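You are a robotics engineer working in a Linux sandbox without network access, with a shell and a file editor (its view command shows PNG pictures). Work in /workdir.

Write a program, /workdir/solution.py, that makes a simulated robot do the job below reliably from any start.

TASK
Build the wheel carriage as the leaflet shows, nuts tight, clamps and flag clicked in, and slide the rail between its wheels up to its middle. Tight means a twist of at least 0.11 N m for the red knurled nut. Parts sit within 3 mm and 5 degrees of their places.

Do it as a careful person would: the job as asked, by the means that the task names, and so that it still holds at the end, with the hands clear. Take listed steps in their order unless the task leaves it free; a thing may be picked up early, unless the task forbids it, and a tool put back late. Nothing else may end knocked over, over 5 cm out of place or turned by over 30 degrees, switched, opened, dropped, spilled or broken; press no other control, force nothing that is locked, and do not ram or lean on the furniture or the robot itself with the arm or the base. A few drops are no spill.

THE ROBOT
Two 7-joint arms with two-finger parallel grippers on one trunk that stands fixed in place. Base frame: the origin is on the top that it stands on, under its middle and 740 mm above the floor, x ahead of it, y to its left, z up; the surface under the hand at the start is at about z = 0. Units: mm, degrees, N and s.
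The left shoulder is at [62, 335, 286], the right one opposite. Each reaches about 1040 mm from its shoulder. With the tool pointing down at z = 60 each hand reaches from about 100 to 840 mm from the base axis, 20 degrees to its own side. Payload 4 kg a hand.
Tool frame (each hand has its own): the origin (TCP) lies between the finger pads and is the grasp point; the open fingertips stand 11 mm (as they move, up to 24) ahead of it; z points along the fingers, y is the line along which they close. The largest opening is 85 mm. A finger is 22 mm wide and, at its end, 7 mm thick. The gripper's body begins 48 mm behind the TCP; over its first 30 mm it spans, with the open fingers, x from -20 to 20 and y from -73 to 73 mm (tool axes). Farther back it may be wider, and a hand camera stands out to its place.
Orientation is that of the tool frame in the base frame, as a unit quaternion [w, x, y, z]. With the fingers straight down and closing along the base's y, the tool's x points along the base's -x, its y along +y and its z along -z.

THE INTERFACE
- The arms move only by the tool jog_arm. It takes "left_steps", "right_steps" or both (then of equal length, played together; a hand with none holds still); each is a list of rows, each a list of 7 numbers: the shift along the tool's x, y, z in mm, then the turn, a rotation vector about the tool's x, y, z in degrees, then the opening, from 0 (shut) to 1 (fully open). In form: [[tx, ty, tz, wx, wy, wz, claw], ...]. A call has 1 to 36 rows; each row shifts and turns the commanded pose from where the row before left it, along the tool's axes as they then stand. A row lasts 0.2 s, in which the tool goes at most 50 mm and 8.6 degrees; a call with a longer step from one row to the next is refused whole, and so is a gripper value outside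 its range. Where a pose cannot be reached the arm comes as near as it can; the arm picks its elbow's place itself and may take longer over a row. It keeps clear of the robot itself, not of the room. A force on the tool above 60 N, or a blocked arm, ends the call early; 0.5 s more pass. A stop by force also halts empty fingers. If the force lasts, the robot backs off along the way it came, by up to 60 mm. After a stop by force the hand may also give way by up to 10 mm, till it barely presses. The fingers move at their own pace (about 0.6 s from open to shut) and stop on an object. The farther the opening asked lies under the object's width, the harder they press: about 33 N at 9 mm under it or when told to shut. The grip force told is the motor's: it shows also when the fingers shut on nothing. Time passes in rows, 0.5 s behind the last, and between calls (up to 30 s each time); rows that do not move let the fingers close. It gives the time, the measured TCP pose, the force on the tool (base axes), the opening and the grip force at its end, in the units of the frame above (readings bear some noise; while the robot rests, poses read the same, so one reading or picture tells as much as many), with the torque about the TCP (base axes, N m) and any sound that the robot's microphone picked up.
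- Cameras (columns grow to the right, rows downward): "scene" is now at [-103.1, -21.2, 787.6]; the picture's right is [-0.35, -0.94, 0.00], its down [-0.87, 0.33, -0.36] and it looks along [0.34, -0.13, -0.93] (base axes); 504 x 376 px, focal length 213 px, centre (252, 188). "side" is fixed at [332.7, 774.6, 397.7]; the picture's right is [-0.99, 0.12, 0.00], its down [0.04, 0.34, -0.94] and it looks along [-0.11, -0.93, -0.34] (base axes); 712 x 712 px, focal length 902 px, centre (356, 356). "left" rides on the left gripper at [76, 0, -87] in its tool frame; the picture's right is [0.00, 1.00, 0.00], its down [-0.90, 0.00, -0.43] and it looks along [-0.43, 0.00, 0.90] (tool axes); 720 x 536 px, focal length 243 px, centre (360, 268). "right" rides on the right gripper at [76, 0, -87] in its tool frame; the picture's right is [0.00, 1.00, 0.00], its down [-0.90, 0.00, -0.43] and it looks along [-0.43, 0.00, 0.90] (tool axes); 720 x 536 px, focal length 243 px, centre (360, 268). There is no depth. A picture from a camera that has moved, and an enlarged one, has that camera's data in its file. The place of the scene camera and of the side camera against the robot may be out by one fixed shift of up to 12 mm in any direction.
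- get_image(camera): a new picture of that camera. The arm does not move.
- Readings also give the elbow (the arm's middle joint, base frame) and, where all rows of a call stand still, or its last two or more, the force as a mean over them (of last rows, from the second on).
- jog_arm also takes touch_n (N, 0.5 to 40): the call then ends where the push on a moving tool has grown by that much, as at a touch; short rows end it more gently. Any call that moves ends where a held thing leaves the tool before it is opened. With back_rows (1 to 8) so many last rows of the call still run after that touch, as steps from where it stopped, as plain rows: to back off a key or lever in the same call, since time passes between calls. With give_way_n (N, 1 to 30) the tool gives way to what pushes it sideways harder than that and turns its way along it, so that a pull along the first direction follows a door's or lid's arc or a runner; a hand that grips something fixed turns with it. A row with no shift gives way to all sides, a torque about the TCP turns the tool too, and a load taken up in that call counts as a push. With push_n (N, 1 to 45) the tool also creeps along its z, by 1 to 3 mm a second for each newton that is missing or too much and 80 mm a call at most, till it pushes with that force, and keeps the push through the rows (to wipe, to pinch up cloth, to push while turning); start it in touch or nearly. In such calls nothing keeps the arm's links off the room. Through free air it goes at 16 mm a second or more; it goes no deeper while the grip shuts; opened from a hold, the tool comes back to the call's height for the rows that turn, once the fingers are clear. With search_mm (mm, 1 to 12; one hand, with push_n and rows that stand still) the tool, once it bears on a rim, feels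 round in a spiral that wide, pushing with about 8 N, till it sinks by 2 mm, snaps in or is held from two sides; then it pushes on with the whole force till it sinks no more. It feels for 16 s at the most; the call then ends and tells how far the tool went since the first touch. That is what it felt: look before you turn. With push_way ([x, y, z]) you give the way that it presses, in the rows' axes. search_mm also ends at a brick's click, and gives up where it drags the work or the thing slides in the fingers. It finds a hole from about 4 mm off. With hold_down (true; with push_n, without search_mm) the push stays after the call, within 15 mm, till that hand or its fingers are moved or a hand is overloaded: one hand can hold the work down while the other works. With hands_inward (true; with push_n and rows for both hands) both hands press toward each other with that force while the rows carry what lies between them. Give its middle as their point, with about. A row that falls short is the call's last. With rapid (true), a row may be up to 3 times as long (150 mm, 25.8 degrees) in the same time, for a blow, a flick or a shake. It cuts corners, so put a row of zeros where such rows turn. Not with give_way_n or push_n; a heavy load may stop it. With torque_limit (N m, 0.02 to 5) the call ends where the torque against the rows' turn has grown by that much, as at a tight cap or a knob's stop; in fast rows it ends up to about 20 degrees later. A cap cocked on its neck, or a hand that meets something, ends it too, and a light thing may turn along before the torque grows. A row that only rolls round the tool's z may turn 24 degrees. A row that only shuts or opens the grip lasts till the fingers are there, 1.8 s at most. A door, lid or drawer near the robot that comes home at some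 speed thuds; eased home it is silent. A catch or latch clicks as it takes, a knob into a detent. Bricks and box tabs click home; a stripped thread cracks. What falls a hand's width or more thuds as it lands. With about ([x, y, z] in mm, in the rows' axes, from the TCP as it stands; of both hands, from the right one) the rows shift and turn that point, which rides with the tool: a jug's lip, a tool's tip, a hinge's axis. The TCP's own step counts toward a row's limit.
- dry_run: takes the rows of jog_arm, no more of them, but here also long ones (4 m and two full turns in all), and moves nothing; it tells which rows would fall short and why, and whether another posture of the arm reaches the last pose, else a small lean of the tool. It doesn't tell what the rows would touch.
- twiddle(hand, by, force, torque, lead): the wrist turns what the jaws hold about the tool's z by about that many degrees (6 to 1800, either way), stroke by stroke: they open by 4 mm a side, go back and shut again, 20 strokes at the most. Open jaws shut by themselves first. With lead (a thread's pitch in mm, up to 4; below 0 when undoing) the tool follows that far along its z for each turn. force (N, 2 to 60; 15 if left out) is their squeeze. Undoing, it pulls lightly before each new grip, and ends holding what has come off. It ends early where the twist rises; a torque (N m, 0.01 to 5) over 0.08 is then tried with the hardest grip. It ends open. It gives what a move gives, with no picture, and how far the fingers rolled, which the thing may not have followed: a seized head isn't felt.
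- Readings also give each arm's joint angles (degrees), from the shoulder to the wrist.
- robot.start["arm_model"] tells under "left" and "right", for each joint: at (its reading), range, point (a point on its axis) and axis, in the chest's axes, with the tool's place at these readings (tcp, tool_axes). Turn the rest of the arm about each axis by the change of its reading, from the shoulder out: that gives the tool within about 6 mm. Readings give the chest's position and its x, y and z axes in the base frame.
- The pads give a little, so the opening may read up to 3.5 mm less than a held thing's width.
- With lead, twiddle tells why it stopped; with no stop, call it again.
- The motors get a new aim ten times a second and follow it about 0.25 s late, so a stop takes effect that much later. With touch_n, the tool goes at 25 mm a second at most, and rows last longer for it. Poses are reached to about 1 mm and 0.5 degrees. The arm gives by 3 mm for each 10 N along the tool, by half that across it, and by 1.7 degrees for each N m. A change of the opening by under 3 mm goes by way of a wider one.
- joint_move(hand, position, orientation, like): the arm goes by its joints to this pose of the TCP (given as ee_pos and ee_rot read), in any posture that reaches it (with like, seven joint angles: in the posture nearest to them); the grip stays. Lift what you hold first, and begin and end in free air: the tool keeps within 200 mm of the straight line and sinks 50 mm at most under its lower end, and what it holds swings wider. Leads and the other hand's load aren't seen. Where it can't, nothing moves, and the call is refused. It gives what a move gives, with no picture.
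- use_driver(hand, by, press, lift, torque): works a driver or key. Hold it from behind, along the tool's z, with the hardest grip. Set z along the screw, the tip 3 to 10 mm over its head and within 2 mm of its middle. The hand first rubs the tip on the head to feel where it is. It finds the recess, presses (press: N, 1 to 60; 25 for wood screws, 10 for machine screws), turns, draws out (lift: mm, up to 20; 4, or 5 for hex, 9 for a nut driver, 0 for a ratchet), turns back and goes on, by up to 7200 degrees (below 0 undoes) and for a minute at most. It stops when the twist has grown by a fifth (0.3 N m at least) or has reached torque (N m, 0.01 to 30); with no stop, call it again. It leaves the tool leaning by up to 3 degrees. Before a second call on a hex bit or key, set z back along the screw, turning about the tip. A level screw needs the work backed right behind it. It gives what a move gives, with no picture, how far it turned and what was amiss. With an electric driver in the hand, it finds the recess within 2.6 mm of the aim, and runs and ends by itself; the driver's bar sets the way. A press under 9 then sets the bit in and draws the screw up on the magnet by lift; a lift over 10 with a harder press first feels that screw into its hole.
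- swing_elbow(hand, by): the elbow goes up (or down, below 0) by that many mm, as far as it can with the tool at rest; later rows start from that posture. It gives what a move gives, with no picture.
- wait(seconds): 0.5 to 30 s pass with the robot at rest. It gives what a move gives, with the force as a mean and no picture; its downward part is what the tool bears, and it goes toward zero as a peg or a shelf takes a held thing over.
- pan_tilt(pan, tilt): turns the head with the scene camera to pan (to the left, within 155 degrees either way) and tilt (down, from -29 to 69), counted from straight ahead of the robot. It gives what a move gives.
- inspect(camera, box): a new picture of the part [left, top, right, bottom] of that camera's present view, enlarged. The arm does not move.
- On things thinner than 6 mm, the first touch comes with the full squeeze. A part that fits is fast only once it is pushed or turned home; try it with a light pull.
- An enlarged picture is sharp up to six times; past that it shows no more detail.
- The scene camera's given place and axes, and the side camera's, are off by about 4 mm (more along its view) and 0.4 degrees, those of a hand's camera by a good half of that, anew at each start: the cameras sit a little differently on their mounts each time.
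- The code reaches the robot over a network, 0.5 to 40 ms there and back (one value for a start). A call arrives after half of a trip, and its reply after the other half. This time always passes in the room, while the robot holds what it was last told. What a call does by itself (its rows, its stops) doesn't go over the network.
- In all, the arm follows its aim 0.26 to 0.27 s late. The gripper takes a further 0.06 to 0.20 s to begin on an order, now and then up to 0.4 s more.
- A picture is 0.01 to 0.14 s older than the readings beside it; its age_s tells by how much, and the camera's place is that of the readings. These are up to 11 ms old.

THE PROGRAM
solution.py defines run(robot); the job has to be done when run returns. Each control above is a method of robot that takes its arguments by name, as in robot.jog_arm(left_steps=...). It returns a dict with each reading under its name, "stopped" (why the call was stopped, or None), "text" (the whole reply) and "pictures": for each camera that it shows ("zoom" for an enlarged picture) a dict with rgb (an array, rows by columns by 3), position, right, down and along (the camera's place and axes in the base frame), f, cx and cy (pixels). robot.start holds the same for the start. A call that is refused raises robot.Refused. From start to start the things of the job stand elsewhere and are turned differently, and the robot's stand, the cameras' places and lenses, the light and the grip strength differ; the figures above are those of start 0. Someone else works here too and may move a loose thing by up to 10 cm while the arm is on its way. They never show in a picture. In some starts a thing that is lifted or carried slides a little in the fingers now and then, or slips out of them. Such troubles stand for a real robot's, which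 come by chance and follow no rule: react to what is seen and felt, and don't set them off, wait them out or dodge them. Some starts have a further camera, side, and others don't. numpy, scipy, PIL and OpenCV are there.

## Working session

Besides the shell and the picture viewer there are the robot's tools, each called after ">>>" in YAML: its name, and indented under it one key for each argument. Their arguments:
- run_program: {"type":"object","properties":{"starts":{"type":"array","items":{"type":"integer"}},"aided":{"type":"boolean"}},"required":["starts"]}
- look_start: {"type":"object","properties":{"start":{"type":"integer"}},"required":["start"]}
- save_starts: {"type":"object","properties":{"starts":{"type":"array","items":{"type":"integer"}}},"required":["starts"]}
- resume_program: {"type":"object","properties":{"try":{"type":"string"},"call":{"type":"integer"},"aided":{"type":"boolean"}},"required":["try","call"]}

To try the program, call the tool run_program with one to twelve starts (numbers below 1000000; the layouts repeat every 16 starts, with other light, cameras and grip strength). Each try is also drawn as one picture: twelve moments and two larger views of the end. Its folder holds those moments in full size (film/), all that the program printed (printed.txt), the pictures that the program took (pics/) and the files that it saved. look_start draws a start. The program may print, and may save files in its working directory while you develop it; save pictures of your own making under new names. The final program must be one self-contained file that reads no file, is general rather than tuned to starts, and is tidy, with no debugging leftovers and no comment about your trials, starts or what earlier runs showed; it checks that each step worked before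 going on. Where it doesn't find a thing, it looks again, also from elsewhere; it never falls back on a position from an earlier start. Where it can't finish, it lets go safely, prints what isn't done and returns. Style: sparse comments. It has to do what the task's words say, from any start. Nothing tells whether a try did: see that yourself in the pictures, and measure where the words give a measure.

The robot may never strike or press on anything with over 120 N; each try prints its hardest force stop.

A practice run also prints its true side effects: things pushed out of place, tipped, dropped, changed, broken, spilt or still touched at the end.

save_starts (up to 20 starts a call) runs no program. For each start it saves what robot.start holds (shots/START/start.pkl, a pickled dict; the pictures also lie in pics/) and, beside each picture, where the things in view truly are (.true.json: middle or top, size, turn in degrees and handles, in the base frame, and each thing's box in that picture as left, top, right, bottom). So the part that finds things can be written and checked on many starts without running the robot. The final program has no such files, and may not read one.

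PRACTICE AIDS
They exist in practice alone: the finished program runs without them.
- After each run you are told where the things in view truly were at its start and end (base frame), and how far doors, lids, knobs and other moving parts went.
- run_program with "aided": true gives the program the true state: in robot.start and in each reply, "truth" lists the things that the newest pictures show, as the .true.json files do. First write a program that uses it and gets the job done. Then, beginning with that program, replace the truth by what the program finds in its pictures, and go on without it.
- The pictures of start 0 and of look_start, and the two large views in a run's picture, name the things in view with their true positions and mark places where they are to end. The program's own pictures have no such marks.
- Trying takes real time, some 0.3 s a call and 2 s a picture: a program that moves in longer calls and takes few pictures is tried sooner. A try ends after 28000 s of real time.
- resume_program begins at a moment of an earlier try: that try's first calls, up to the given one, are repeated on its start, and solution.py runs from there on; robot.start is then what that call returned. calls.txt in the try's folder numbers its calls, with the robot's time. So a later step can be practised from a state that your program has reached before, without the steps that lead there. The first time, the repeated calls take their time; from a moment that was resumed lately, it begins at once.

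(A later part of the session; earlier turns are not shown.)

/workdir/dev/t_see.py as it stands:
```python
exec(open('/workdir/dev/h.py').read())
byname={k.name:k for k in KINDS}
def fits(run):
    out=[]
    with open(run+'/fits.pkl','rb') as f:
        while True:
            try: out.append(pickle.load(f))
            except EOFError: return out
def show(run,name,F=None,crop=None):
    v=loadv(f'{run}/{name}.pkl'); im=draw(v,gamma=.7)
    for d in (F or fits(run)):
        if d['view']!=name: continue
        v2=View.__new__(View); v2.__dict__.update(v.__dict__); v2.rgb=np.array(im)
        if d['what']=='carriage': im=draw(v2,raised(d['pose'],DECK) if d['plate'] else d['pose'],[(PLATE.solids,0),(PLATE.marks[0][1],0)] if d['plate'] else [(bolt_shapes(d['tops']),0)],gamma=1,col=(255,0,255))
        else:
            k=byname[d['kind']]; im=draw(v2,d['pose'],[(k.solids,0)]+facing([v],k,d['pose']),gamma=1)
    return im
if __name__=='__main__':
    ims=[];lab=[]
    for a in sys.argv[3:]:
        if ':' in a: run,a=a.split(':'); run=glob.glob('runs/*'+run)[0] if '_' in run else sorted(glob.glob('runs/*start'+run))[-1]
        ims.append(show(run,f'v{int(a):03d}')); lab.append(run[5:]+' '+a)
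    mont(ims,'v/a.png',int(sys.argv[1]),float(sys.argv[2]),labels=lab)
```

View /workdir/v/a.png

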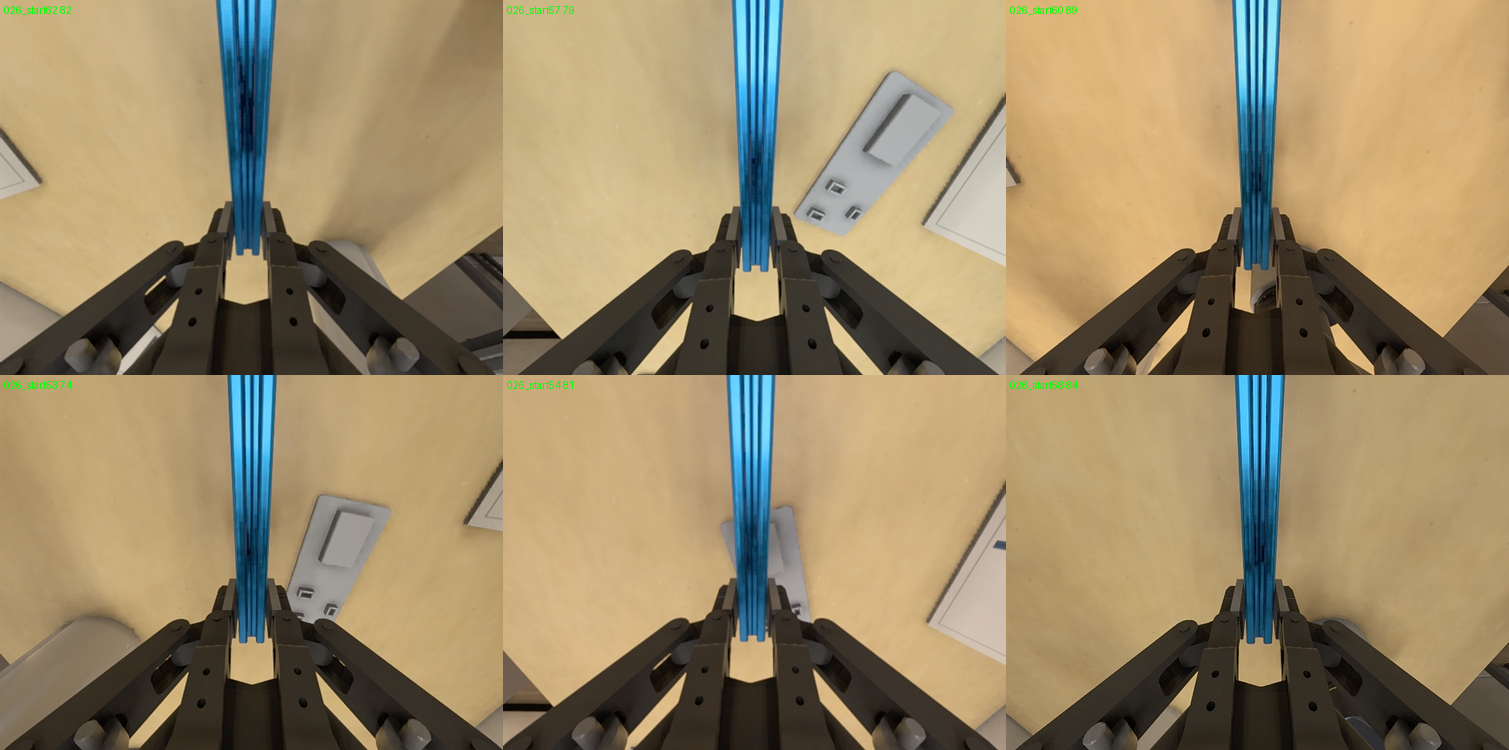

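```bash
cd /workdir && cat dev/x7.py dev/resume.py dev/once.py dev/mkres.py dev/ed.py | cut -c1-220; grep -v " go " runs/025_start43/log.txt | tail -30 | cut -c1-220
```

```text
def _tr(c):
    return [(t['centre'], t['yaw'], t['tilt'], t['foot_top_z']) for t in c.robot.truth or [] if t['name'] in ('slotted rail', 'top plate')]
_wrap(Builder, 'see_rail', after=lambda c, r, s: log('TRUE', _tr(c)))
_wrap(Builder, 'check_rail', after=lambda c, r, s: log('TRUE', _tr(c)))
_st = Builder.steps
Builder.steps = lambda self: _st(self)[-2:]

import base64 as _b64, zlib as _zl, io as _io
_binit, _bsteps = Builder.__init__, Builder.steps
def _restore(self, robot):
    _binit(self, robot)
    class U(_pk.Unpickler):
        def persistent_load(self, p):
            return robot if p[0] == 'robot' else globals()[p[1]] if p[0] == 'cls' else next(k for k in KINDS if k.name == p[1])
    fresh = [a.__dict__ for a in self.arms]
    _N['step'], d = U(_io.BytesIO(_zl.decompress(_b64.b64decode("eJzdXHlcE0f7D/ch9UR7vFZBq0W8lVpR6o4CcsTiBSJeEEggQEhiDk5RFFTEtdoavFpRq9Zbe2i1rXZXpVoPPKq22lpB61W1WrWH1oPfZmdmQ5ZNstj62ve3fzif/c7Md57nu888MztZLHIt3zhcwl7SZoW
    _N['call'] = 461
    self.__dict__.update(d)
    for a, f in zip(self.arms, fresh):
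        a.__dict__ = {**f, **a.__dict__}; a.note(robot.start)
Builder.__init__ = _restore
Builder.steps = lambda self: _bsteps(self)[_N['step']:None]

def _once(self, step, *a):
    log('=====', step.__name__, *[getattr(x, 'name', x) for x in a if not isinstance(x, Arm)])
    try: step(*a)
    except Trouble as t: return t
Builder.attempt = _once
Builder.withdraw = lambda self: None
"""mkres.py RUN CALL [laststep]: writes dev/resume.py, which restores the builder's state at that call."""
import sys, base64, zlib, glob
run=glob.glob('/workdir/runs/*'+sys.argv[1])[0]
b=base64.b64encode(zlib.compress(open(f'{run}/state{sys.argv[2]}.pkl','rb').read())).decode()
last=sys.argv[3] if len(sys.argv)>3 else 'None'
open('/workdir/dev/resume.py','w').write(f'''
import base64 as _b64, zlib as _zl, io as _io
_binit, _bsteps = Builder.__init__, Builder.steps
def _restore(self, robot):
    _binit(self, robot)
    class U(_pk.Unpickler):
        def persistent_load(self, p):
            return robot if p[0] == 'robot' else globals()[p[1]] if p[0] == 'cls' else next(k for k in KINDS if k.name == p[1])
    fresh = [a.__dict__ for a in self.arms]
    _N['step'], d = U(_io.BytesIO(_zl.decompress(_b64.b64decode("{b}")))).load()
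    _N['call'] = {sys.argv[2]}
    self.__dict__.update(d)
    for a, f in zip(self.arms, fresh):
        a.__dict__ = {{**f, **a.__dict__}}; a.note(robot.start)
Builder.__init__ = _restore
Builder.steps = lambda self: _bsteps(self)[_N['step']:{last}]
''')
class F:
    def __init__(self, n):
        import glob; self.p=glob.glob(f'/workdir/dev/{n}*.py')[0]; self.s=open(self.p).read()
    def __call__(self, a, b):
        assert self.s.count(a)==1,(a,self.s.count(a)); self.s=self.s.replace(a,b); open(self.p,'w').write(self.s)
    def between(self, a, b, new):
        i=self.s.index(a); j=self.s.index(b,i+1); self.s=self.s[:i]+new+self.s[j:]; open(self.p,'w').write(self.s)
[461 0s] ===== slide_rail
[463 1112s] jump left True [ 14.  25. -56. 111.  26.  56.  82.] [ 53.  15.  -2. 113.   1.  51. 108.]
[466 1114s] examine v001 True rail [427.5  42.   10. ] tilt 0 yaw 93 sc 2.22
[469 1118s] best left price 2.5 [424.5 103.9  26.2] yaw -87 swing 0 open 34 of 12
[473 1124s] picked v002 slotted rail w 20.2 20.2 hold [61.3 -0.  15.2] r [0.  0.2 0. ]
[477 1132s] jump left True [ 84.  33.  48.  94. -27.  65. -31.] [ 54.  28.   0.  92.   0.  60. -56.]
[480 1136s] best left price 2.1 [245.7 -52.4  46.4] yaw 91 swing 0 open None of 1
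[481 1136s] rail hold v003 [ 0.  -0.3 -0. ] [-0.  -0.  -0.2]
[481 1136s] TRUE [([245.0, 10.0, 49.0], -90.0, 0, [46.0, 52.0]), ([248.0, -144.0, 60.0], 90.0, 0, [50.0, 71.0])]
[482 1138s] lower to 21.0 f6: +-0.3 side [0.3 0.3] F [ 0.5 -0.5 -0.6] 
[483 1139s] lower to 21.0 f6: +-0.5 side [ 0.8 -1.3] F [ 0.2 -0.1 -0.4] 
[486 1152s] lower to 21.0 f7: +0.1 side [-1.2  0.6] F [-0.1 -0.1 -1.4] 
[488 1154s] ===== centre_rail
[494 1164s] carriage v005 [-0.9 -0.1] -0.3deg [0.69]
[494 1164s] see rail v005 [ 1.  -0.6 19.7] [ 0.  -0.2  0.1]
[494 1164s] TRUE [([245.0, 11.0, 49.0], -90.0, 0, [46.0, 52.0]), ([244.0, 10.0, 30.0], 90.0, 1, [20.0, 41.0])]
```

```bash
cd /workdir && sed -n 395,440p runs/026_start61/log.txt | grep -v " go " | cut -c1-200; grep -h -A12 "===== thread red" runs/026_start*/log.txt | grep "lower to 58\|lower to 49" | cut -c1-120 | head -60; python3 dev/t_see.py 2 0.9 61:58 59
```

```text
[667 1222s] scan v130 [1, 0, 0, 0, 2, 0, 0, 1]
[667 1222s] TROUBLE no red knurled nut is to be found
[667 1222s] BACK OFF
[673 1235s] jump left True [ 48.  23. -46. 101.  19.  64.  72.] [ 80.  17.  -3. 102.   1.  62.  90.]
[676 1237s] scan v131 [1, 0, 0, 0, 2, 0, 0, 1]
[679 1239s] scan v132 [1, 0, 0, 1, 2, 0, 0, 1]
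[682 1242s] examine v133 False nut [ 250.5 -104.5    6. ] tilt 0 yaw 0 sc 0.70
[685 1244s] scan v134 [1, 0, 0, 1, 2, 0, 0, 1]
[688 1247s] examine v135 False nut [ 308.5 -122.7    6. ] tilt 0 yaw 0 sc 0.81
[691 1249s] scan v136 [1, 0, 0, 1, 2, 0, 0, 1]
[698 1261s] jump left True [ 87.  35.  48.  91. -28.  67.  -6.] [ 57.  30.  -1.  89.   0.  61. -31.]
[701 1265s] examine v138 False nut [323.3 -81.1   6. ] tilt 0 yaw 0 sc 2.02
[704 1268s] scan v139 [1, 0, 0, 1, 2, 0, 0, 1]
[707 1273s] examine v140 False nut [ 240.3 -104.3    6. ] tilt 0 yaw 0 sc 0.73
[710 1274s] examine v141 False nut [ 290.6 -135.2    6. ] tilt 0 yaw 0 sc 0.69
[713 1276s] examine v142 False nut [250.  -92.7   6. ] tilt 0 yaw 0 sc 0.69
[716 1278s] examine v143 False nut [262.4 -96.5   6. ] tilt 0 yaw 0 sc 0.69
[719 1279s] examine v144 False nut [ 298.1 -118.7    6. ] tilt 0 yaw 0 sc 0.68
[722 1281s] examine v145 False nut [289.7 -82.4   6. ] tilt 0 yaw 0 sc 0.67
[725 1282s] examine v146 False nut [301.3 -66.1   6. ] tilt 0 yaw 0 sc 0.66
[728 1283s] examine v147 False nut [305.2 -82.5   6. ] tilt 0 yaw 0 sc 0.66
[731 1286s] scan v148 [1, 0, 0, 1, 2, 0, 0, 1]
[734 1289s] examine v149 False nut [288.2 -37.3   6. ] tilt 0 yaw 0 sc 0.71
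[737 1291s] examine v150 False nut [284.8 -92.8   6. ] tilt 0 yaw 0 sc 0.68
[446 556s] lower to 58.0 f6: +0.1 side [0.9 0.1] F [ 0.  -2.8  1.7] 
[331 430s] lower to 58.0 f6: +-0.5 side [-0.1  0.5] F [ 0.8 -2.9  1.3] 
[320 406s] lower to 58.0 f6: +5.0 side [ 0.9 -0. ] F [-0.5 -1.1  1.4] STOP
[309 397s] lower to 58.0 f6: +3.5 side [ 0.3 -0.3] F [-0.9  0.6  0.7] STOP
[320 402s] lower to 58.0 f6: +0.1 side [-0.3 -0.3] F [-2.8 -0.9  0.2] 
[349 602s] lower to 58.0 f6: +-0.5 side [-0.9  0.1] F [-2.5 -0.4  1.2] 
[390 476s] lower to 58.0 f6: +-0.1 side [ 0.3 -0.2] F [ 1.3  0.3 -0.1] 
[430 694s] lower to 58.0 f6: +4.2 side [-0.  -0.5] F [-0.8  0.3  1. ] STOP
[473 916s] lower to 58.0 f6: +4.5 side [ 0.1 -0. ] F [-0.4  0.5 -0.8] STOP
[353 503s] lower to 58.0 f6: +-0.2 side [-0.2  0.4] F [ 2.  -1.2 -0.5] 
[413 912s] lower to 58.0 f6: +2.9 side [ 0.7 -0.4] F [ 0.2 -1.6 -1.6] STOP
[463 573s] lower to 58.0 f6: +3.6 side [0.2 0.7] F [-0.5  0.4 -0.2] STOP
```

View /workdir/v/a.png

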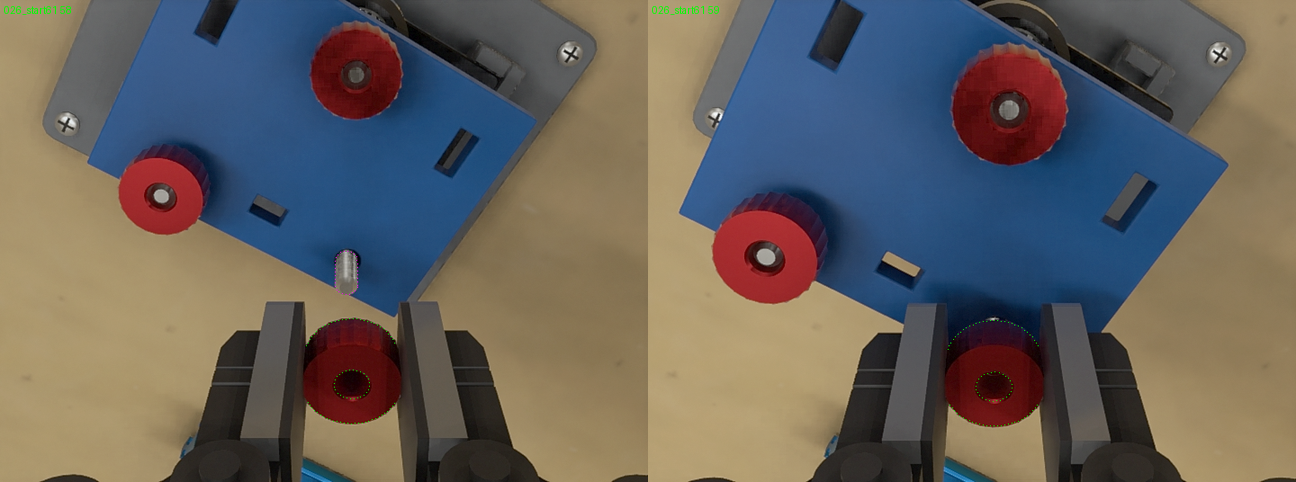

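```bash
cd /workdir && for s in 50 53 54 57 58 60 61 62; do echo == $s; awk '/===== thread red/{p=1} /===== tighten/{p=0} /TROUBLE/{if(p)print; p=0} p' runs/026_start$s/log.txt | grep "lower to\|TROUBLE\|carriage\|hold v" | grep -v "lower to 67" | cut -c1-130; done
```

```text
== 50
[442 550s] hold v057 moved [ 0.1 -0.4  0. ] 0.0deg w 17.9 shares [0.85] pres 0.90
[442 550s] carriage v057 [-0.  -0.1] 0.1deg [0.91]
[446 556s] lower to 58.0 f6: +0.1 side [0.9 0.1] F [ 0.  -2.8  1.7] 
[447 557s] lower to 49.0 f7: +7.9 side [-0.1 -0.6] F [ 0.4 -2.   0.4] STOP
[483 778s] hold v061 moved [ 0.1 -0.   0. ] 0.0deg w 17.7 shares [0.85] pres 0.58
[483 778s] carriage v061 [-0.3 -0.3] 0.4deg [0.88]
[487 783s] lower to 58.0 f6: +4.6 side [0.4 0.1] F [-0.1  0.2  0.9] STOP
[490 785s] hold v062 moved [ 0. -0. -0.] 0.0deg w 17.7 shares [0.85] pres 0.58
[490 785s] carriage v062 [0.3 0.2] 0.0deg [0.91]
[494 791s] lower to 58.0 f6: +4.6 side [-0.5  0.3] F [-0.8  0.8  0. ] STOP
[499 796s] lower to 58.0 f6: +5.5 side [-0.3  0. ] F [-0.8  0.3 -0.6] STOP
[504 802s] lower to 58.0 f6: +-0.2 side [0.2 0.1] F [ 0.   0.4 -1.4] 
[505 803s] lower to 49.0 f7: +8.8 side [0.2 0.2] F [-0.2  0.1  0.2] STOP
[538 1007s] hold v067 moved [ 0.2 -0.2 -0. ] 0.0deg w 18.2 shares [0.86] pres 0.95
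[538 1007s] carriage v067 [-0.7 -0.4] 1.0deg [0.9]
[542 1013s] lower to 58.0 f6: +-0.3 side [0.1 1. ] F [-1.   1.1 -0.3] 
[543 1014s] lower to 49.0 f7: +8.5 side [0.1 0.6] F [0.2 0.7 1.3] STOP
== 53
[327 424s] hold v049 moved [-0.2 -0.3  0. ] 0.0deg w 17.5 shares [0.9] pres 0.92
[327 424s] carriage v049 [-0.2 -0.3] -0.1deg [0.84]
[331 430s] lower to 58.0 f6: +-0.5 side [-0.1  0.5] F [ 0.8 -2.9  1.3] 
[332 431s] lower to 49.0 f7: +8.2 side [-0.2  0.1] F [ 0.4 -1.   0.9] STOP
[370 659s] hold v053 moved [-0.2 -0.7 -0. ] 0.0deg w 17.4 shares [0.87] pres 0.47
[370 659s] carriage v053 [-0.2  0.2] 0.5deg [0.91]
[374 665s] lower to 58.0 f6: +-0.6 side [-1.3  0. ] F [ 0.8 -1.  -0.1] 
[375 666s] lower to 49.0 f7: +8.2 side [-0.9  0.1] F [ 0.7 -0.8  0.6] STOP
[408 869s] hold v058 moved [-0.2 -0.2  0. ] 0.0deg w 17.5 shares [0.82] pres 0.96
[408 869s] carriage v058 [ 0.8 -0.5] -0.2deg [1.0]
[412 875s] lower to 58.0 f6: +0.5 side [ 0.1 -0.5] F [-0.3 -1.  -1. ] 
[413 876s] lower to 49.0 f7: +8.3 side [ 0.  -0.9] F [-0.2 -0.2  0.3] STOP
== 54
[316 401s] hold v052 moved [-0.3 -0.3  0. ] 0.0deg w 17.8 shares [0.86] pres 0.93
[316 401s] carriage v052 [0.9 0.4] -0.4deg [0.88]
[320 406s] lower to 58.0 f6: +5.0 side [ 0.9 -0. ] F [-0.5 -1.1  1.4] STOP
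[323 408s] hold v053 moved [-0. -0.  0.] 0.0deg w 17.8 shares [0.87] pres 0.93
[323 408s] carriage v053 [-0.3 -0.1] 0.0deg [0.87]
[327 413s] lower to 58.0 f6: +4.7 side [1.  0.2] F [-0.1 -0.7  1.4] STOP
[332 419s] lower to 58.0 f6: +-0.5 side [-0.5  0.1] F [-1.8  1.   0.3] 
[333 420s] lower to 49.0 f7: +8.3 side [-0.4  0.2] F [-0.3  0.9  0.5] STOP
[370 639s] hold v058 moved [-0.1 -0.2  0. ] 0.0deg w 17.4 shares [0.84] pres 0.73
[370 639s] carriage v058 [-0.6  0. ] 0.5deg [0.85]
[374 644s] lower to 58.0 f6: +4.3 side [0.1 0.1] F [-0.1  0.4  0.8] STOP
[377 646s] hold v059 moved [-0.  0. -0.] 0.0deg w 17.4 shares [0.86] pres 0.73
[377 646s] carriage v059 [-0.   0.1] 0.1deg [0.85]
[381 652s] lower to 58.0 f6: +-0.0 side [-0.3 -0.2] F [-0.5  0.2 -0.1] 
[382 653s] lower to 49.0 f7: +8.2 side [-0.5 -0.4] F [ 0.2 -0.6  0.3] STOP
[415 860s] hold v064 moved [-0.3 -0.4  0. ] 0.0deg w 18.0 shares [0.85] pres 0.84
[415 860s] carriage v064 [ 0.2 -1.2] 0.9deg [0.91]
[419 866s] lower to 58.0 f6: +-0.6 side [0.  0.1] F [ 0.5 -0.5  0.4] 
[420 867s] lower to 49.0 f7: +8.3 side [0.1 0.1] F [-0.3 -0.3  0.7] STOP
== 57
[305 392s] hold v050 moved [ 0.1 -2.8 -0. ] 0.0deg w 18.1 shares [0.86, 0.79, 0.28, 0.18] pres 0.87
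[305 392s] carriage v050 [0.5 0.2] -0.2deg [0.87]
[309 397s] lower to 58.0 f6: +3.5 side [ 0.3 -0.3] F [-0.9  0.6  0.7] STOP
[312 399s] hold v051 moved [ 0.1 -0.1  0. ] 0.0deg w 18.1 shares [0.85] pres 0.86
[312 399s] carriage v051 [0.1 0.2] 0.0deg [0.88]
[316 405s] lower to 58.0 f6: +3.5 side [-0.3  0.2] F [-0.2 -0.1  0.5] STOP
[321 410s] lower to 58.0 f6: +3.5 side [-0.3 -0.3] F [ 0.1 -0.1  0.5] STOP
[326 415s] lower to 58.0 f6: +2.0 side [-0.7  0.1] F [-0.4  0.5  0.8] STOP
[327 417s] lower to 49.0 f7: +5.9 side [-1.   0.1] F [ 0.6  0.  -0.1] STOP
[364 640s] hold v056 moved [ 0.  -0.5  0. ] 0.0deg w 17.8 shares [0.87] pres 0.67
[364 640s] carriage v056 [-0.3  0.2] 0.0deg [0.54]
[368 646s] lower to 58.0 f6: +4.4 side [-0.1  0.1] F [-0.1  0.8  1.1] STOP
[371 648s] hold v057 moved [ 0. -0. -0.] 0.0deg w 17.8 shares [0.89] pres 0.65
[371 648s] carriage v057 [-0.2 -0.2] 1.4deg [0.91]
[375 653s] lower to 58.0 f6: +-1.0 side [-0.2  0. ] F [-0.1  0.6 -1.1] 
[376 655s] lower to 49.0 f7: +8.0 side [-0.1  0. ] F [ 0.4 -0.2 -0.7] STOP
[413 877s] hold v062 moved [ 0.1 -0.8 -0. ] 0.0deg w 17.8 shares [0.84] pres 0.96
[413 877s] carriage v062 [ 0.5 -1.2] 0.7deg [0.94]
[417 882s] lower to 58.0 f6: +0.5 side [0.  0.2] F [-0.5  0.6 -0.8] 
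[418 884s] lower to 49.0 f7: +7.5 side [-0.1  0.3] F [-0.1 -0.1  0.2] STOP
== 58
[316 396s] hold v054 moved [-0. -0.  3.] 1.4deg w 18.1 shares [0.52, 0.84, 0.13, 0.12] pres 0.93
[316 396s] carriage v054 [0.4 0.2] -0.1deg [0.87]
[320 402s] lower to 58.0 f6: +0.1 side [-0.3 -0.3] F [-2.8 -0.9  0.2] 
[321 404s] lower to 49.0 f7: +8.9 side [-0.4 -0.4] F [-2.1  0.8  0.7] STOP
[345 597s] hold v058 moved [-0.  -0.4  0. ] 0.0deg w 17.9 shares [0.82] pres 0.90
[345 597s] carriage v058 [-0.7 -0.3] 0.4deg [0.85]
[349 602s] lower to 58.0 f6: +-0.5 side [-0.9  0.1] F [-2.5 -0.4  1.2] 
[350 604s] lower to 49.0 f7: +7.7 side [-0.3 -0.2] F [-1.6 -0.7  0.8] STOP
[387 821s] hold v063 moved [-0.  -0.6 -0. ] 0.0deg w 18.3 shares [0.76] pres 0.90
[387 821s] carriage v063 [-0.1 -1. ] 0.9deg [0.88]
[391 827s] lower to 58.0 f6: +1.1 side [0.  0.6] F [ 0.2 -0.1 -0.6] 
[392 828s] lower to 49.0 f7: +6.9 side [0.  0.9] F [-0.1  0.   1.2] STOP
== 60
[386 470s] hold v056 moved [-0.1 -0.1  1.9] 1.3deg w 18.4 shares [0.64, 0.82, 0.24, 0.25] pres 0.86
[386 470s] carriage v056 [-0.1 -0.7] -0.3deg [0.79]
[390 476s] lower to 58.0 f6: +-0.1 side [ 0.3 -0.2] F [ 1.3  0.3 -0.1] 
[391 477s] lower to 49.0 f7: +7.5 side [0.6 0.4] F [-1.6  0.   1.1] STOP
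[426 689s] hold v061 moved [-0.1 -0.1 -0. ] 0.0deg w 17.7 shares [0.85] pres 0.87
[426 689s] carriage v061 [-0.9  0.3] -0.1deg [1.0]
[430 694s] lower to 58.0 f6: +4.2 side [-0.  -0.5] F [-0.8  0.3  1. ] STOP
[433 696s] hold v062 moved [-0. -0.  0.] 0.0deg w 17.7 shares [0.83] pres 0.87
[433 696s] carriage v062 [0.1 0. ] -0.1deg [0.97]
[437 702s] lower to 58.0 f6: +0.5 side [-1.1 -0.3] F [ 0.2 -0.3 -0.4] 
[438 703s] lower to 49.0 f7: +8.5 side [-0.9 -0.4] F [-0.2  0.6  0. ] STOP
[469 911s] hold v067 moved [-0.2 -0.1  0. ] 0.0deg w 17.7 shares [0.71] pres 0.93
[469 911s] carriage v067 [ 0.  -0.2] 0.1deg [1.0]
[473 916s] lower to 58.0 f6: +4.5 side [ 0.1 -0. ] F [-0.4  0.5 -0.8] STOP
[476 918s] hold v068 moved [-0.1  0.  -0. ] 0.0deg w 17.7 shares [0.7] pres 0.92
[476 918s] carriage v068 [ 0.1 -0.1] -0.0deg [1.0]
[480 924s] lower to 58.0 f6: +4.3 side [0.  0.1] F [0.2 0.  0.3] STOP
[485 929s] lower to 58.0 f6: +4.9 side [-0.8  0. ] F [-0.5  0.1  0.7] STOP
[490 934s] lower to 58.0 f6: +-0.3 side [0.5 1.2] F [ 0.5  0.3 -0.4] 
[491 935s] lower to 49.0 f7: +8.6 side [0.7 1. ] F [-1.2  0.2  0.1] STOP
== 61
[349 498s] hold v050 moved [ 0.1 -0.2 -0. ] 0.0deg w 17.6 shares [0.9] pres 0.97
[349 498s] carriage v050 [-0. -0.] -0.1deg [0.83]
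[353 503s] lower to 58.0 f6: +-0.2 side [-0.2  0.4] F [ 2.  -1.2 -0.5] 
[354 504s] lower to 49.0 f7: +8.6 side [0.2 0.2] F [ 1.5 -0.3  0.5] STOP
[380 698s] hold v054 moved [ 0.  -0.1  0. ] 0.0deg w 18.1 shares [0.86] pres 0.92
[380 698s] carriage v054 [-0.  -0.1] 0.1deg [0.74]
[384 704s] lower to 58.0 f6: +-0.5 side [0.9 0.1] F [-0.2 -1.  -0.6] 
[385 705s] lower to 49.0 f7: +8.5 side [ 0.9 -0. ] F [-1.2 -1.1  0.2] STOP
[409 907s] hold v058 moved [ 0.1 -0.5 -0. ] 0.0deg w 18.2 shares [0.83] pres 0.96
[409 907s] carriage v058 [ 0.1 -0.2] 0.0deg [0.88]
[413 912s] lower to 58.0 f6: +2.9 side [ 0.7 -0.4] F [ 0.2 -1.6 -1.6] STOP
[416 914s] hold v059 moved [0. 0. 0.] 0.0deg w 18.2 shares [0.82] pres 0.92
[416 914s] TROUBLE the carriage is not in its place in the jig
== 62
[459 568s] hold v056 moved [-0.1 -1.3  0. ] 0.0deg w 18.0 shares [0.72, 0.87, 0.81, 0.1] pres 0.91
[459 568s] carriage v056 [ 0.3 -0. ] -0.2deg [0.91]
[463 573s] lower to 58.0 f6: +3.6 side [0.2 0.7] F [-0.5  0.4 -0.2] STOP
[466 575s] hold v057 moved [-0.  -0.1 -0. ] 0.0deg w 17.5 shares [0.69] pres 0.90
[466 575s] carriage v057 [ 0.1 -0.3] -0.0deg [0.91]
[470 581s] lower to 58.0 f6: +3.1 side [-0.6  0.9] F [-0.6  0.1  0. ] STOP
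[475 586s] lower to 58.0 f6: +4.0 side [0.6 0.3] F [0.8 0.6 1.4] STOP
[480 591s] lower to 58.0 f6: +3.4 side [0.3 0.6] F [ 0.7  0.4 -0.3] STOP
[485 596s] lower to 58.0 f6: +4.1 side [ 0.9 -0.3] F [-0.6 -0.6  1. ] STOP
[490 601s] lower to 58.0 f6: +3.9 side [ 0.4 -0.2] F [0.  0.6 0.4] STOP
[495 606s] lower to 58.0 f6: +-1.4 side [0.3 0.8] F [-0.9  0.2 -2.3] 
[496 608s] lower to 49.0 f7: +6.5 side [-0.3  1.2] F [-0.2  1.3  0.5] STOP
[522 804s] hold v061 moved [-0.  -0.1  0. ] 0.0deg w 17.9 shares [0.89] pres 0.94
[522 804s] carriage v061 [-0.3  0.1] 0.2deg [0.95]
[526 809s] lower to 58.0 f6: +4.9 side [0.6 0.2] F [ 0.2  0.  -0.1] STOP
[529 811s] hold v062 moved [-0.1 -0.1  0. ] 0.0deg w 17.9 shares [0.86] pres 0.94
[529 811s] carriage v062 [-0.1 -0.1] 0.0deg [0.97]
[533 817s] lower to 58.0 f6: +0.4 side [-0.4  0.5] F [-0.5 -0.7  0.6] 
[534 818s] lower to 49.0 f7: +8.3 side [-0.1  0.4] F [-1.1  0.3  1.4] STOP
[560 1024s] hold v066 moved [-0.1  0.2  0. ] 0.0deg w 17.8 shares [0.85] pres 0.91
[560 1024s] carriage v066 [ 0.6 -0.4] -0.1deg [0.9]
[564 1030s] lower to 58.0 f6: +0.1 side [-0.4  0.3] F [0.4 0.5 0.2] 
[565 1031s] lower to 49.0 f7: +8.7 side [-0.3  0.7] F [0.7 0.8 0.5] STOP
```

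```bash
cd /workdir && grep -h "load" runs/026_start{50,53,54,57}/log.txt | head -40 | tr '\n' ' '; echo; grep -n "412\|413 \|414 \|415 \|416 " runs/026_start61/calls.txt | head -8 | cut -c1-250; for s in 50 53 54 57 58 60 61 62; do echo $s $(grep -c "lower to 58.0.*STOP" runs/026_start$s/log.txt) $(grep TROUBLE runs/026_start$s/log.txt | cut -d' ' -f4- | sort | uniq -c | tr '\n' ';'); done
```

```text
[576 1233s] load -0.3 False [579 1242s] load -1.1 True [603 1271s] load 0.6 True [606 1276s] load -1.0 True [630 1307s] load -0.1 True [633 1312s] load -0.1 True [446 1093s] load 0.1 False [449 1098s] load -0.6 True [473 1127s] load -0.5 True [476 1132s] load -1.6 True [500 1160s] load -0.9 True [503 1165s] load 0.1 True [464 1096s] load -0.3 False [467 1102s] load -1.4 True [495 1137s] load -0.2 True [498 1142s] load -2.0 True [522 1173s] load -0.3 True [525 1178s] load -1.5 True [466 1120s] load 0.4 False [469 1125s] load -0.9 True [497 1163s] load 0.3 True [500 1168s] load -0.7 True [524 1198s] load -0.6 True [527 1203s] load -1.0 True 
412:412 910.6 s jog_arm
413:413 912.5 s jog_arm
414:414 913.2 s jog_arm
415:415 914.5 s jog_arm
416:416 914.5 s inspect
831:831 1412.7 s jog_arm
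832:832 1412.7 s inspect
50 24
53 0
54 3 1 the round spacer slipped out of the fingers;
57 5
58 0 1 the round spacer is not between the fingers;
60 17
61 1 5 no red knurled nut is to be found; 1 the carriage is not in its place in the jig;
62 30 6 the rail sits askew between the wheels;
```

```bash
cd /workdir && for s in 50 60 62; do echo == $s; grep "=====\|lower to 58\|calibrate\|hold v\|best.*None\|carriage v" runs/026_start$s/log.txt | awk '/tighten/{exit} {print}' | cut -d']' -f2- | sed 's/ *lower to 58.0 f6://; s/F \[.*\]//; s/shares//; s/price//' | cut -c1-100 | tr '\n' '|' | sed 's/| =====/\n/g; s/  */ /g' | cut -c1-900; echo; done
```

```text
== 50
 ===== prepare real 0| calibrate right True [244.7 10.2] [-0.5 0.1 0.8 0.2 0.1 0.2]| calibrate left True [245.1 8.7] [-1. -0.2 -3. 0.3 0.2 -0.1]
 thread hex spacer 0 real 99| best left 0.1 [224.5 8.7 40.8] yaw 0 swing 0 open None of 5| hold v021 moved [ 0.1 -0.1 0. ] 0.0deg w 11.9 [0.66] pres 0.88| carriage v021 [-0.2 0.1] -0.0deg [0.73]| +6.0 side [ 0. -0.3] STOP| hold v022 moved [0. 0. 0.] 0.0deg w 11.9 [0.7] pres 0.88| carriage v022 [0. 0.] -0.0deg [0.73]| +5.1 side [0. 0.4] STOP| +5.9 side [-0.2 0.6] STOP| +-0.1 side [0.2 0.3] 
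 thread round spacer 1 real 140| best left 0.1 [266.5 -13.8 42.1] yaw -60 swing 0 open None of 22| hold v025 moved [ 0.2 -0.2 0. ] 0.0deg w 11.6 [0.54] pres -0.12| carriage v025 [ 0.4 -0.2] -0.0deg [1.0]| +6.1 side [-0. -0.7] STOP| hold v026 moved [ 0.1 -0. 0. ] 0.0deg w 11.6 [0.57] pres -0.11| carriage v026 [-0. -0.3] 0.1deg [1.0]| +6.3 side [ 0.3 -0.7] STOP| +6.3 side [ 0.4 -0.3] STOP| +4.9 side [0.5 0.5] STOP| +4.9 side [ 0.2 -0.4] STOP| +5.6 side [1. 0.2] STOP| +-0.0 side [-0.6 0. ] 
 thread round spacer 2 real 183| best left 1.0 [265.3 30.1 41. ] yaw -120 swing 0 open None of 22| hold v029 moved [-0. -0.2 0. ] 0.0deg w 12.1 [0.64] pres 0.59| carriage v029 [-0.1 0.1] -0.2deg [0.83]| +0.2 side [0.2 0.6] 
 thread guide wheel 0 real 202| best left 0.0 [223.6 8.2 52.5] yaw -120 swing 0 open None of 22| hold v032 moved [0.1 0.1 0. ] 0.0deg w 24.0 [0.7] pres 0.58| carriage v032 [0.1 0.1] -0.1deg [0.52]| +4.8 side [-0.2 0.3] STOP| hold v033 moved [ 0.1 -0. 0. ] 0.0deg w 24.0 [0.7] pres 0.57| carriage v033 [ 0.1 -0.3] -0.3deg [0.52]| +1.4 side [-0.1 1. ] 
 thread guide wheel 1 real 226| best left 0.0 [265.4 -13.6 51.3] yaw -121 swing 0 open None of 22| hold v036 moved [0.2 0.1 0. ] 0.0deg w 24.1 [0.8] pres 0.65| carriage v036 [-0.1 0.3] 0.1deg [0.83]| +5.4 side [-0.1 0.1] STOP| hold v037 moved [ 0. -0. 0.] 0.0deg w 24.1 [0.78] pres 0.64| carriage v037 [0.1 0. ] 0.1deg [0.8]| +4.9 side [0.3 0.6] STOP| +6.2 side [ 0.2 -0.1] STOP| +6.3 side [-0.3 -0.8] STOP| +5.0 side [-0.2 -0.3] STOP| +6.3 side [ 0.2 -0.1] STOP| +-0.1 side [-0.2 -0.1] 
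 thread guide wheel 2 real 271| best left 0.0 [265.6 29.8 52.4] yaw -120 swing 0 open None of 22| hold v040 moved [ 0.2 -0. 0. ] 0.0deg w 23.7 [0.84] pres 0.79| carriage v040 [-0.4 -0.2] 0.3deg [0.74]| +-1.2 side [-0.4 0.6] 
 thread round spacer 0 real 291| best left 0.0 [224.1 9.1 60.8] yaw -120 swing 0 open None of 22| hold v043 moved [-0.1 -0.1 0. ] 0.0deg w 11.7 [0.55] pres 0.29| carriage v043 [0.1 0.1] -0.3deg [0.61]| +4.6 side [0.6 0.1] STOP| hold v044 moved [-0. -0. -0.] 0.0deg w 11.7 [0.55] pres 0.26| carriage v044 [ 0.1 -0.4] 0.0deg [0.58]| +4.4 side [0.9 0.6] STOP| +4.2 side [-0.1 0.7] STOP| +5.9 side [0.1 1.4] STOP| +-0.6 side [0.2 0.7] 
 thread round spacer 1 real 332| best right 0.0 [265.6 -11.3 63.8] yaw 45 swing 22 open None of 23| hold v047 moved [ 0.1 -0.4 0. ] 0.0deg w 11.9 [1.0] pres 0.54| carriage v047 [ 0.2 -0. ] 0.3deg [0.49]| +-0.6 side [-0.4 0.1] 
 thread round spacer 2 real 374| best right 0.0 [264.9 32. 60.7] yaw 60 swing 0 open None of 22| hold v050 moved [-0. -0. 0.] 0.0deg w 12.2 [0.61] pres -0.06| carriage v050 [-0.3 0.4] -0.2deg [0.78]| +4.3 side [0.5 0.7] STOP| hold v051 moved [ 0.1 -0.1 0. ] 0.0deg w 12.2 [0.59] pres -0.02| carriage v051 [-0.2 0.3] -0.1deg [0.69]| +-0.2 side [0.1 0.3] 
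 thread top plate real 410| best right 0.0 [244.6 10.2 63.7] yaw 90 swing 0 open None of 1| hold v054 moved [ 0. -0.2 0. ] 0.0deg w 58.1 [0.53] pres 0.95| carriage v054 [-0.2 0.4] 0.4deg [0.65]| +0.4 side [-0.2 0.3] 
 thread red knurled nut 0 real 443| best right 0.0 [224.1 10.5 78.9] yaw 90 swing 0 open None of 22| hold v057 moved [ 0.1 -0.4 0. ] 0.0deg w 17.9 [0.85] pres 0.90| carriage v057 [-0. -0.1] 0.1deg [0.91]| +0.1 side [0.9 0.1] |

== 60
 ===== prepare real 0| calibrate left True [ 273.2 -209. ] [ 0.7 -2.2 -1.3 0.1 -0.1 0.1]| calibrate right True [ 272. -208.9] [ 1.7 -1.7 2.7 0.1 0.1 0.1]
 thread hex spacer 0 real 78| best right 0.0 [ 261. -224.7 42.7] yaw -15 swing 11 open None of 3| hold v021 moved [-0.1 -0.3 0. ] 0.0deg w 12.1 [0.72] pres 0.85| carriage v021 [-0.3 0.1] 0.0deg [0.74]| +-0.1 side [-0.1 0.6] 
 thread round spacer 1 real 106| best right 0.3 [ 301.7 -209.6 42.1] yaw 30 swing 0 open None of 22| hold v024 moved [-0. -0.2 0. ] 0.0deg w 11.6 [0.64] pres 0.19| carriage v024 [-0. -0.1] -0.6deg [0.85]| +0.6 side [0.4 0.3] 
 thread round spacer 2 real 129| best right 1.6 [ 271.3 -178.5 40.9] yaw -76 swing 0 open None of 13| hold v027 moved [-0.2 -0.2 -0. ] 0.0deg w 12.1 [0.88] pres 0.67| carriage v027 [-0.2 -0.3] 0.5deg [0.76]| +-0.3 side [ 0.2 -0.8] 
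 thread guide wheel 0 real 151| best left 0.0 [ 256.3 -223.6 50. ] yaw -0 swing 0 open None of 22| hold v030 moved [-0.2 -0. -0. ] 0.0deg w 24.1 [0.87] pres 0.78| carriage v030 [ 0.5 -0. ] 0.0deg [0.62]| +4.6 side [-0.6 -0.1] STOP| hold v031 moved [-0. -0. 0.] 0.0deg w 24.1 [0.86] pres 0.78| carriage v031 [ 0.2 -0. ] -0.0deg [0.65]| +4.9 side [-0.5 0.3] STOP| +6.3 side [-0.1 0.1] STOP| +0.5 side [-0.7 0.6] 
 thread guide wheel 1 real 191| best left 0.0 [ 304.6 -210.3 50.4] yaw -0 swing 0 open None of 22| hold v034 moved [-0.1 -0.1 -0. ] 0.0deg w 24.2 [0.63] pres 0.36| carriage v034 [ 0.1 -0.4] 0.9deg [0.69]| +5.0 side [-0.5 -0.4] STOP| hold v035 moved [-0. 0. 0.] 0.0deg w 24.2 [0.65] pres 0.37| carriage v035 [-0.3 -0.1] -0.2deg [0.72]| +5.1 side [-0.1 -0.5] STOP| +5.7 side [-0.6 -0.5] STOP| +0.8 side [-0.6 -0.1] 
 thread guide wheel 2 real 223| best left 0.0 [ 273. -179.3 50.4] yaw 1 swing 0 open None of 22| hold v038 moved [-0.1 0. 0. ] 0.0deg w 24.0 [0.84] pres 0.70| carriage v038 [-0.4 0.4] -0.8deg [0.6]| +6.0 side [0.6 0.2] STOP| hold v039 moved [-0. -0. 0.] 0.0deg w 24.0 [0.87] pres 0.70| carriage v039 [-0.1 0.1] -0.1deg [0.6]| +4.9 side [-0.8 0.1] STOP| +5.4 side [-1.3 -0.1] STOP| +0.1 side [0.8 0.5] 
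 thread round spacer 0 real 256| best left 0.0 [ 259.6 -223.6 61.1] yaw -0 swing 0 open None of 22| hold v042 moved [-0.1 -0.4 -0. ] 0.0deg w 11.9 [0.88] pres 0.63| carriage v042 [0.3 0.3] -0.1deg [0.72]| +4.0 side [-0.7 0.2] STOP| hold v043 moved [-0.1 -0. -0. ] 0.0deg w 11.9 [0.81] pres 0.66| carriage v043 [0.2 0.1] 0.2deg [0.68]| +0.2 side [-0.8 0.5] 
 thread round spacer 1 real 282| best left 0.0 [ 304.1 -209.9 61.1] yaw -0 swing 0 open None of 22| hold v046 moved [-0.1 0. 0. ] 0.0deg w 11.6 [0.45] pres -0.15| carriage v046 [-0. 0.3] 0.2deg [0.7]| +4.4 side [-0.7 0. ] STOP| hold v047 moved [-0. -0. 0.] 0.0deg w 11.6 [0.39, 0.41, 0.26, 0.21] pres -0.09| carriage v047 [-0.1 0.1] -0.1deg [0.68]| +4.6 side [-0.4 0.1] STOP| +5.7 side [ 0.2 -0.3] STOP| +1.1 side [ 0.3 -0.2] 
 thread round spacer 2 real 316| best right 0.0 [ 273.1 -178.2 62.4] yaw 0 swing 0 open None of 22| hold v050 moved [-0.1 -0.1 0. ] 0.0deg w 12.0 [0.6] pres 0.26| carriage v050 [ 0.1 -0.2] -0.1deg [0.6]| +-0.4 side [0.3 0.1] 
 thread top plate real 351| best right 1.0 [ 272.3 -208.8 62.5] yaw -45 swing 0 open None of 1| hold v053 moved [-0.1 0.1 0. ] 0.0deg w 57.9 [0.73] pres 0.96| carriage v053 [0.1 0.5] -0.0deg [0.69]| +1.2 side [-0.9 -0.1] 
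 thread red knurled nut 0 real 385| best right 1.9 [ 258. -223.6 78.7] yaw -60 swing 0 open None of 16| hold v056 moved [-0.1 -0.1 1.9] 1.3deg w 18.4 [0.64, 0.82, 0.24, 0.25] pres 0.86| carriage v056 [-0.1 -0.7] -0.3deg [0.79]| +-0.1 side [ 0.3 -0.2] |

== 62
 ===== prepare real 0| calibrate left True [196.1 -40.6] [ 2. 2.9 1.2 0.2 0.2 -0.1]| calibrate right True [194.9 -40.1] [-0.6 -0.3 1.3 0. -0.2 -0. ]
 thread hex spacer 0 real 106| best left 0.0 [178.4 -46.2 43.3] yaw -60 swing 11 open None of 5| hold v020 moved [-0. -0. 0.] 0.0deg w 12.0 [0.71] pres 0.87| carriage v020 [-0.2 -0.2] -0.1deg [0.86]| +6.1 side [-0.2 0. ] STOP| hold v021 moved [-0. 0. 0.] 0.0deg w 12.0 [0.69] pres 0.87| carriage v021 [-0.1 0. ] 0.0deg [0.86]| +6.1 side [-0.1 -0.2] STOP| +6.0 side [0.9 0.2] STOP| +0.5 side [0.5 0.6] 
 thread round spacer 1 real 150| best left 1.9 [217.5 -63.5 41.2] yaw -60 swing 0 open None of 22| hold v024 moved [ 0. -0.1 0. ] 0.0deg w 12.0 [0.56] pres -0.08| carriage v024 [0.3 0.1] -0.0deg [1.0]| +0.1 side [-0.5 0.4] 
 thread round spacer 2 real 168| best left 0.5 [217.4 -19.5 42. ] yaw -60 swing 0 open None of 22| hold v027 moved [ 0. -0.1 0. ] 0.0deg w 11.9 [0.69] pres 0.44| carriage v027 [0.2 0.5] 0.2deg [0.72]| +4.7 side [-0.8 0.2] STOP| hold v028 moved [ 0. -0. 0.] 0.0deg w 11.9 [0.66] pres 0.41| carriage v028 [ 0.1 -0.2] -0.0deg [0.72]| +-0.1 side [0.5 0.7] 
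 thread guide wheel 0 real 191| best left 0.0 [175.6 -41.4 52.2] yaw -60 swing 0 open None of 22| hold v031 moved [-0.1 -0. 0. ] 0.0deg w 23.9 [0.75] pres 0.69| carriage v031 [-0.2 -0.1] -0.2deg [0.77]| +4.6 side [-0.4 0.3] STOP| hold v032 moved [-0. 0. -0.] 0.0deg w 23.9 [0.75] pres 0.69| carriage v032 [0.1 0.2] -0.1deg [0.78]| +4.8 side [-0.3 -0.1] STOP| +6.1 side [ 0.3 -0.1] STOP| +4.6 side [0.6 0.4] STOP| +4.7 side [-1. -0.2] STOP| +4.8 side [-0.2 0.9] STOP| +-0.9 side [0. 0.2] 
 thread guide wheel 1 real 232| best left 0.0 [217.7 -63.6 50.8] yaw -60 swing 0 open None of 22| hold v035 moved [-0. -0.1 0. ] 0.0deg w 24.1 [0.6] pres 0.30| carriage v035 [ 0.2 -0.1] -0.2deg [0.86]| +5.2 side [-0.2 0.6] STOP| hold v036 moved [-0. 0. 0.] 0.0deg w 24.1 [0.53] pres 0.30| carriage v036 [0.1 0.1] 0.0deg [0.88]| +4.9 side [-0.5 0.4] STOP| +5.5 side [-1.1 0.3] STOP| +5.0 side [0.3 0.1] STOP| +0.0 side [-0.6 0. ] 
 thread guide wheel 2 real 270| best left 0.0 [217.2 -18.8 50.4] yaw -60 swing 0 open None of 22| hold v039 moved [-0.1 -0.3 0. ] 0.0deg w 24.0 [0.83] pres 0.68| carriage v039 [-0.5 -0.2] 0.3deg [0.71]| +-0.5 side [-0.7 0.6] 
 thread round spacer 0 real 289| best left 0.0 [176. -41. 61.6] yaw -30 swing 0 open None of 22| hold v042 moved [-0.1 -0.3 0. ] 0.0deg w 11.9 [0.97] pres 0.80| carriage v042 [ 0.1 -0.3] 0.1deg [0.64]| +4.8 side [-0.4 0.3] STOP| hold v043 moved [-0. -0. 0.] 0.0deg w 11.9 [0.97] pres 0.81| carriage v043 [-0.1 -0. ] -0.0deg [0.62]| +4.4 side [-0.6 0.3] STOP| +6.0 side [-0.3 0. ] STOP| +4.6 side [ 0.3 -0.1] STOP| +4.5 side [-1.2 -0.6] STOP| +5.2 side [-0.3 0.2] STOP| +-0.1 side [-0. -0.] 
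 thread round spacer 1 real 347| best left 0.0 [217.3 -62.9 61.2] yaw -30 swing 0 open None of 22| hold v046 moved [ 0. -0. 0.] 0.0deg w 12.1 [0.62] pres -0.05| carriage v046 [0. 0.] -0.1deg [0.75]| +0.4 side [-0.6 0.4] 
 thread round spacer 2 real 375| best left 0.0 [217.6 -19.2 61.3] yaw -30 swing 0 open None of 22| hold v049 moved [ 0. -0.2 -0. ] 0.0deg w 12.1 [0.58] pres 0.10| carriage v049 [0. 0.2] 0.2deg [0.59]| +4.4 side [-0.5 0.2] STOP| hold v050 moved [ 0. -0. -0.] 0.0deg w 12.1 [0.58] pres 0.11| carriage v050 [0.1 0. ] -0.1deg [0.56]| +5.0 side [-0.8 -0.4] STOP| +6.1 side [-0.1 -0.2] STOP| +0.5 side [ 0.3 -0. ] 
 thread top plate real 415| best left 0.1 [196.2 -42.5 63.1] yaw -90 swing 0 open None of 1| hold v053 moved [-0.1 0.4 -0. ] 0.0deg w 58.3 [0.5] pres 0.94| carriage v053 [-0.3 0.3] 0.2deg [0.39]| +-0.2 side [-0.4 -0. ] 
 thread red knurled nut 0 real 452| best left 0.0 [175.7 -41.6 78.8] yaw -90 swing 0 open None of 22| hold v056 moved [-0.1 -1.3 0. ] 0.0deg w 18.0 [0.72, 0.87, 0.81, 0.1] pres 0.91| carriage v056 [ 0.3 -0. ] -0.2deg [0.91]| +3.6 side [0.2 0.7] STOP| hold v057 moved [-0. -0.1 -0. ] 0.0deg w 17.5 [0.69] pres 0.90| carriage v057 [ 0.1 -0.3] -0.0deg [0.91]| +3.1 side [-0.6 0.9] STOP| +4.0 side [0.6 0.3] STOP| +3.4 side [0.3 0.6] STOP| +4.1 side [ 0.9 -0.3] STOP| +3.9 side [ 0.4 -0.2] STOP| +-1.4 side [0.3 0.8] |
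```

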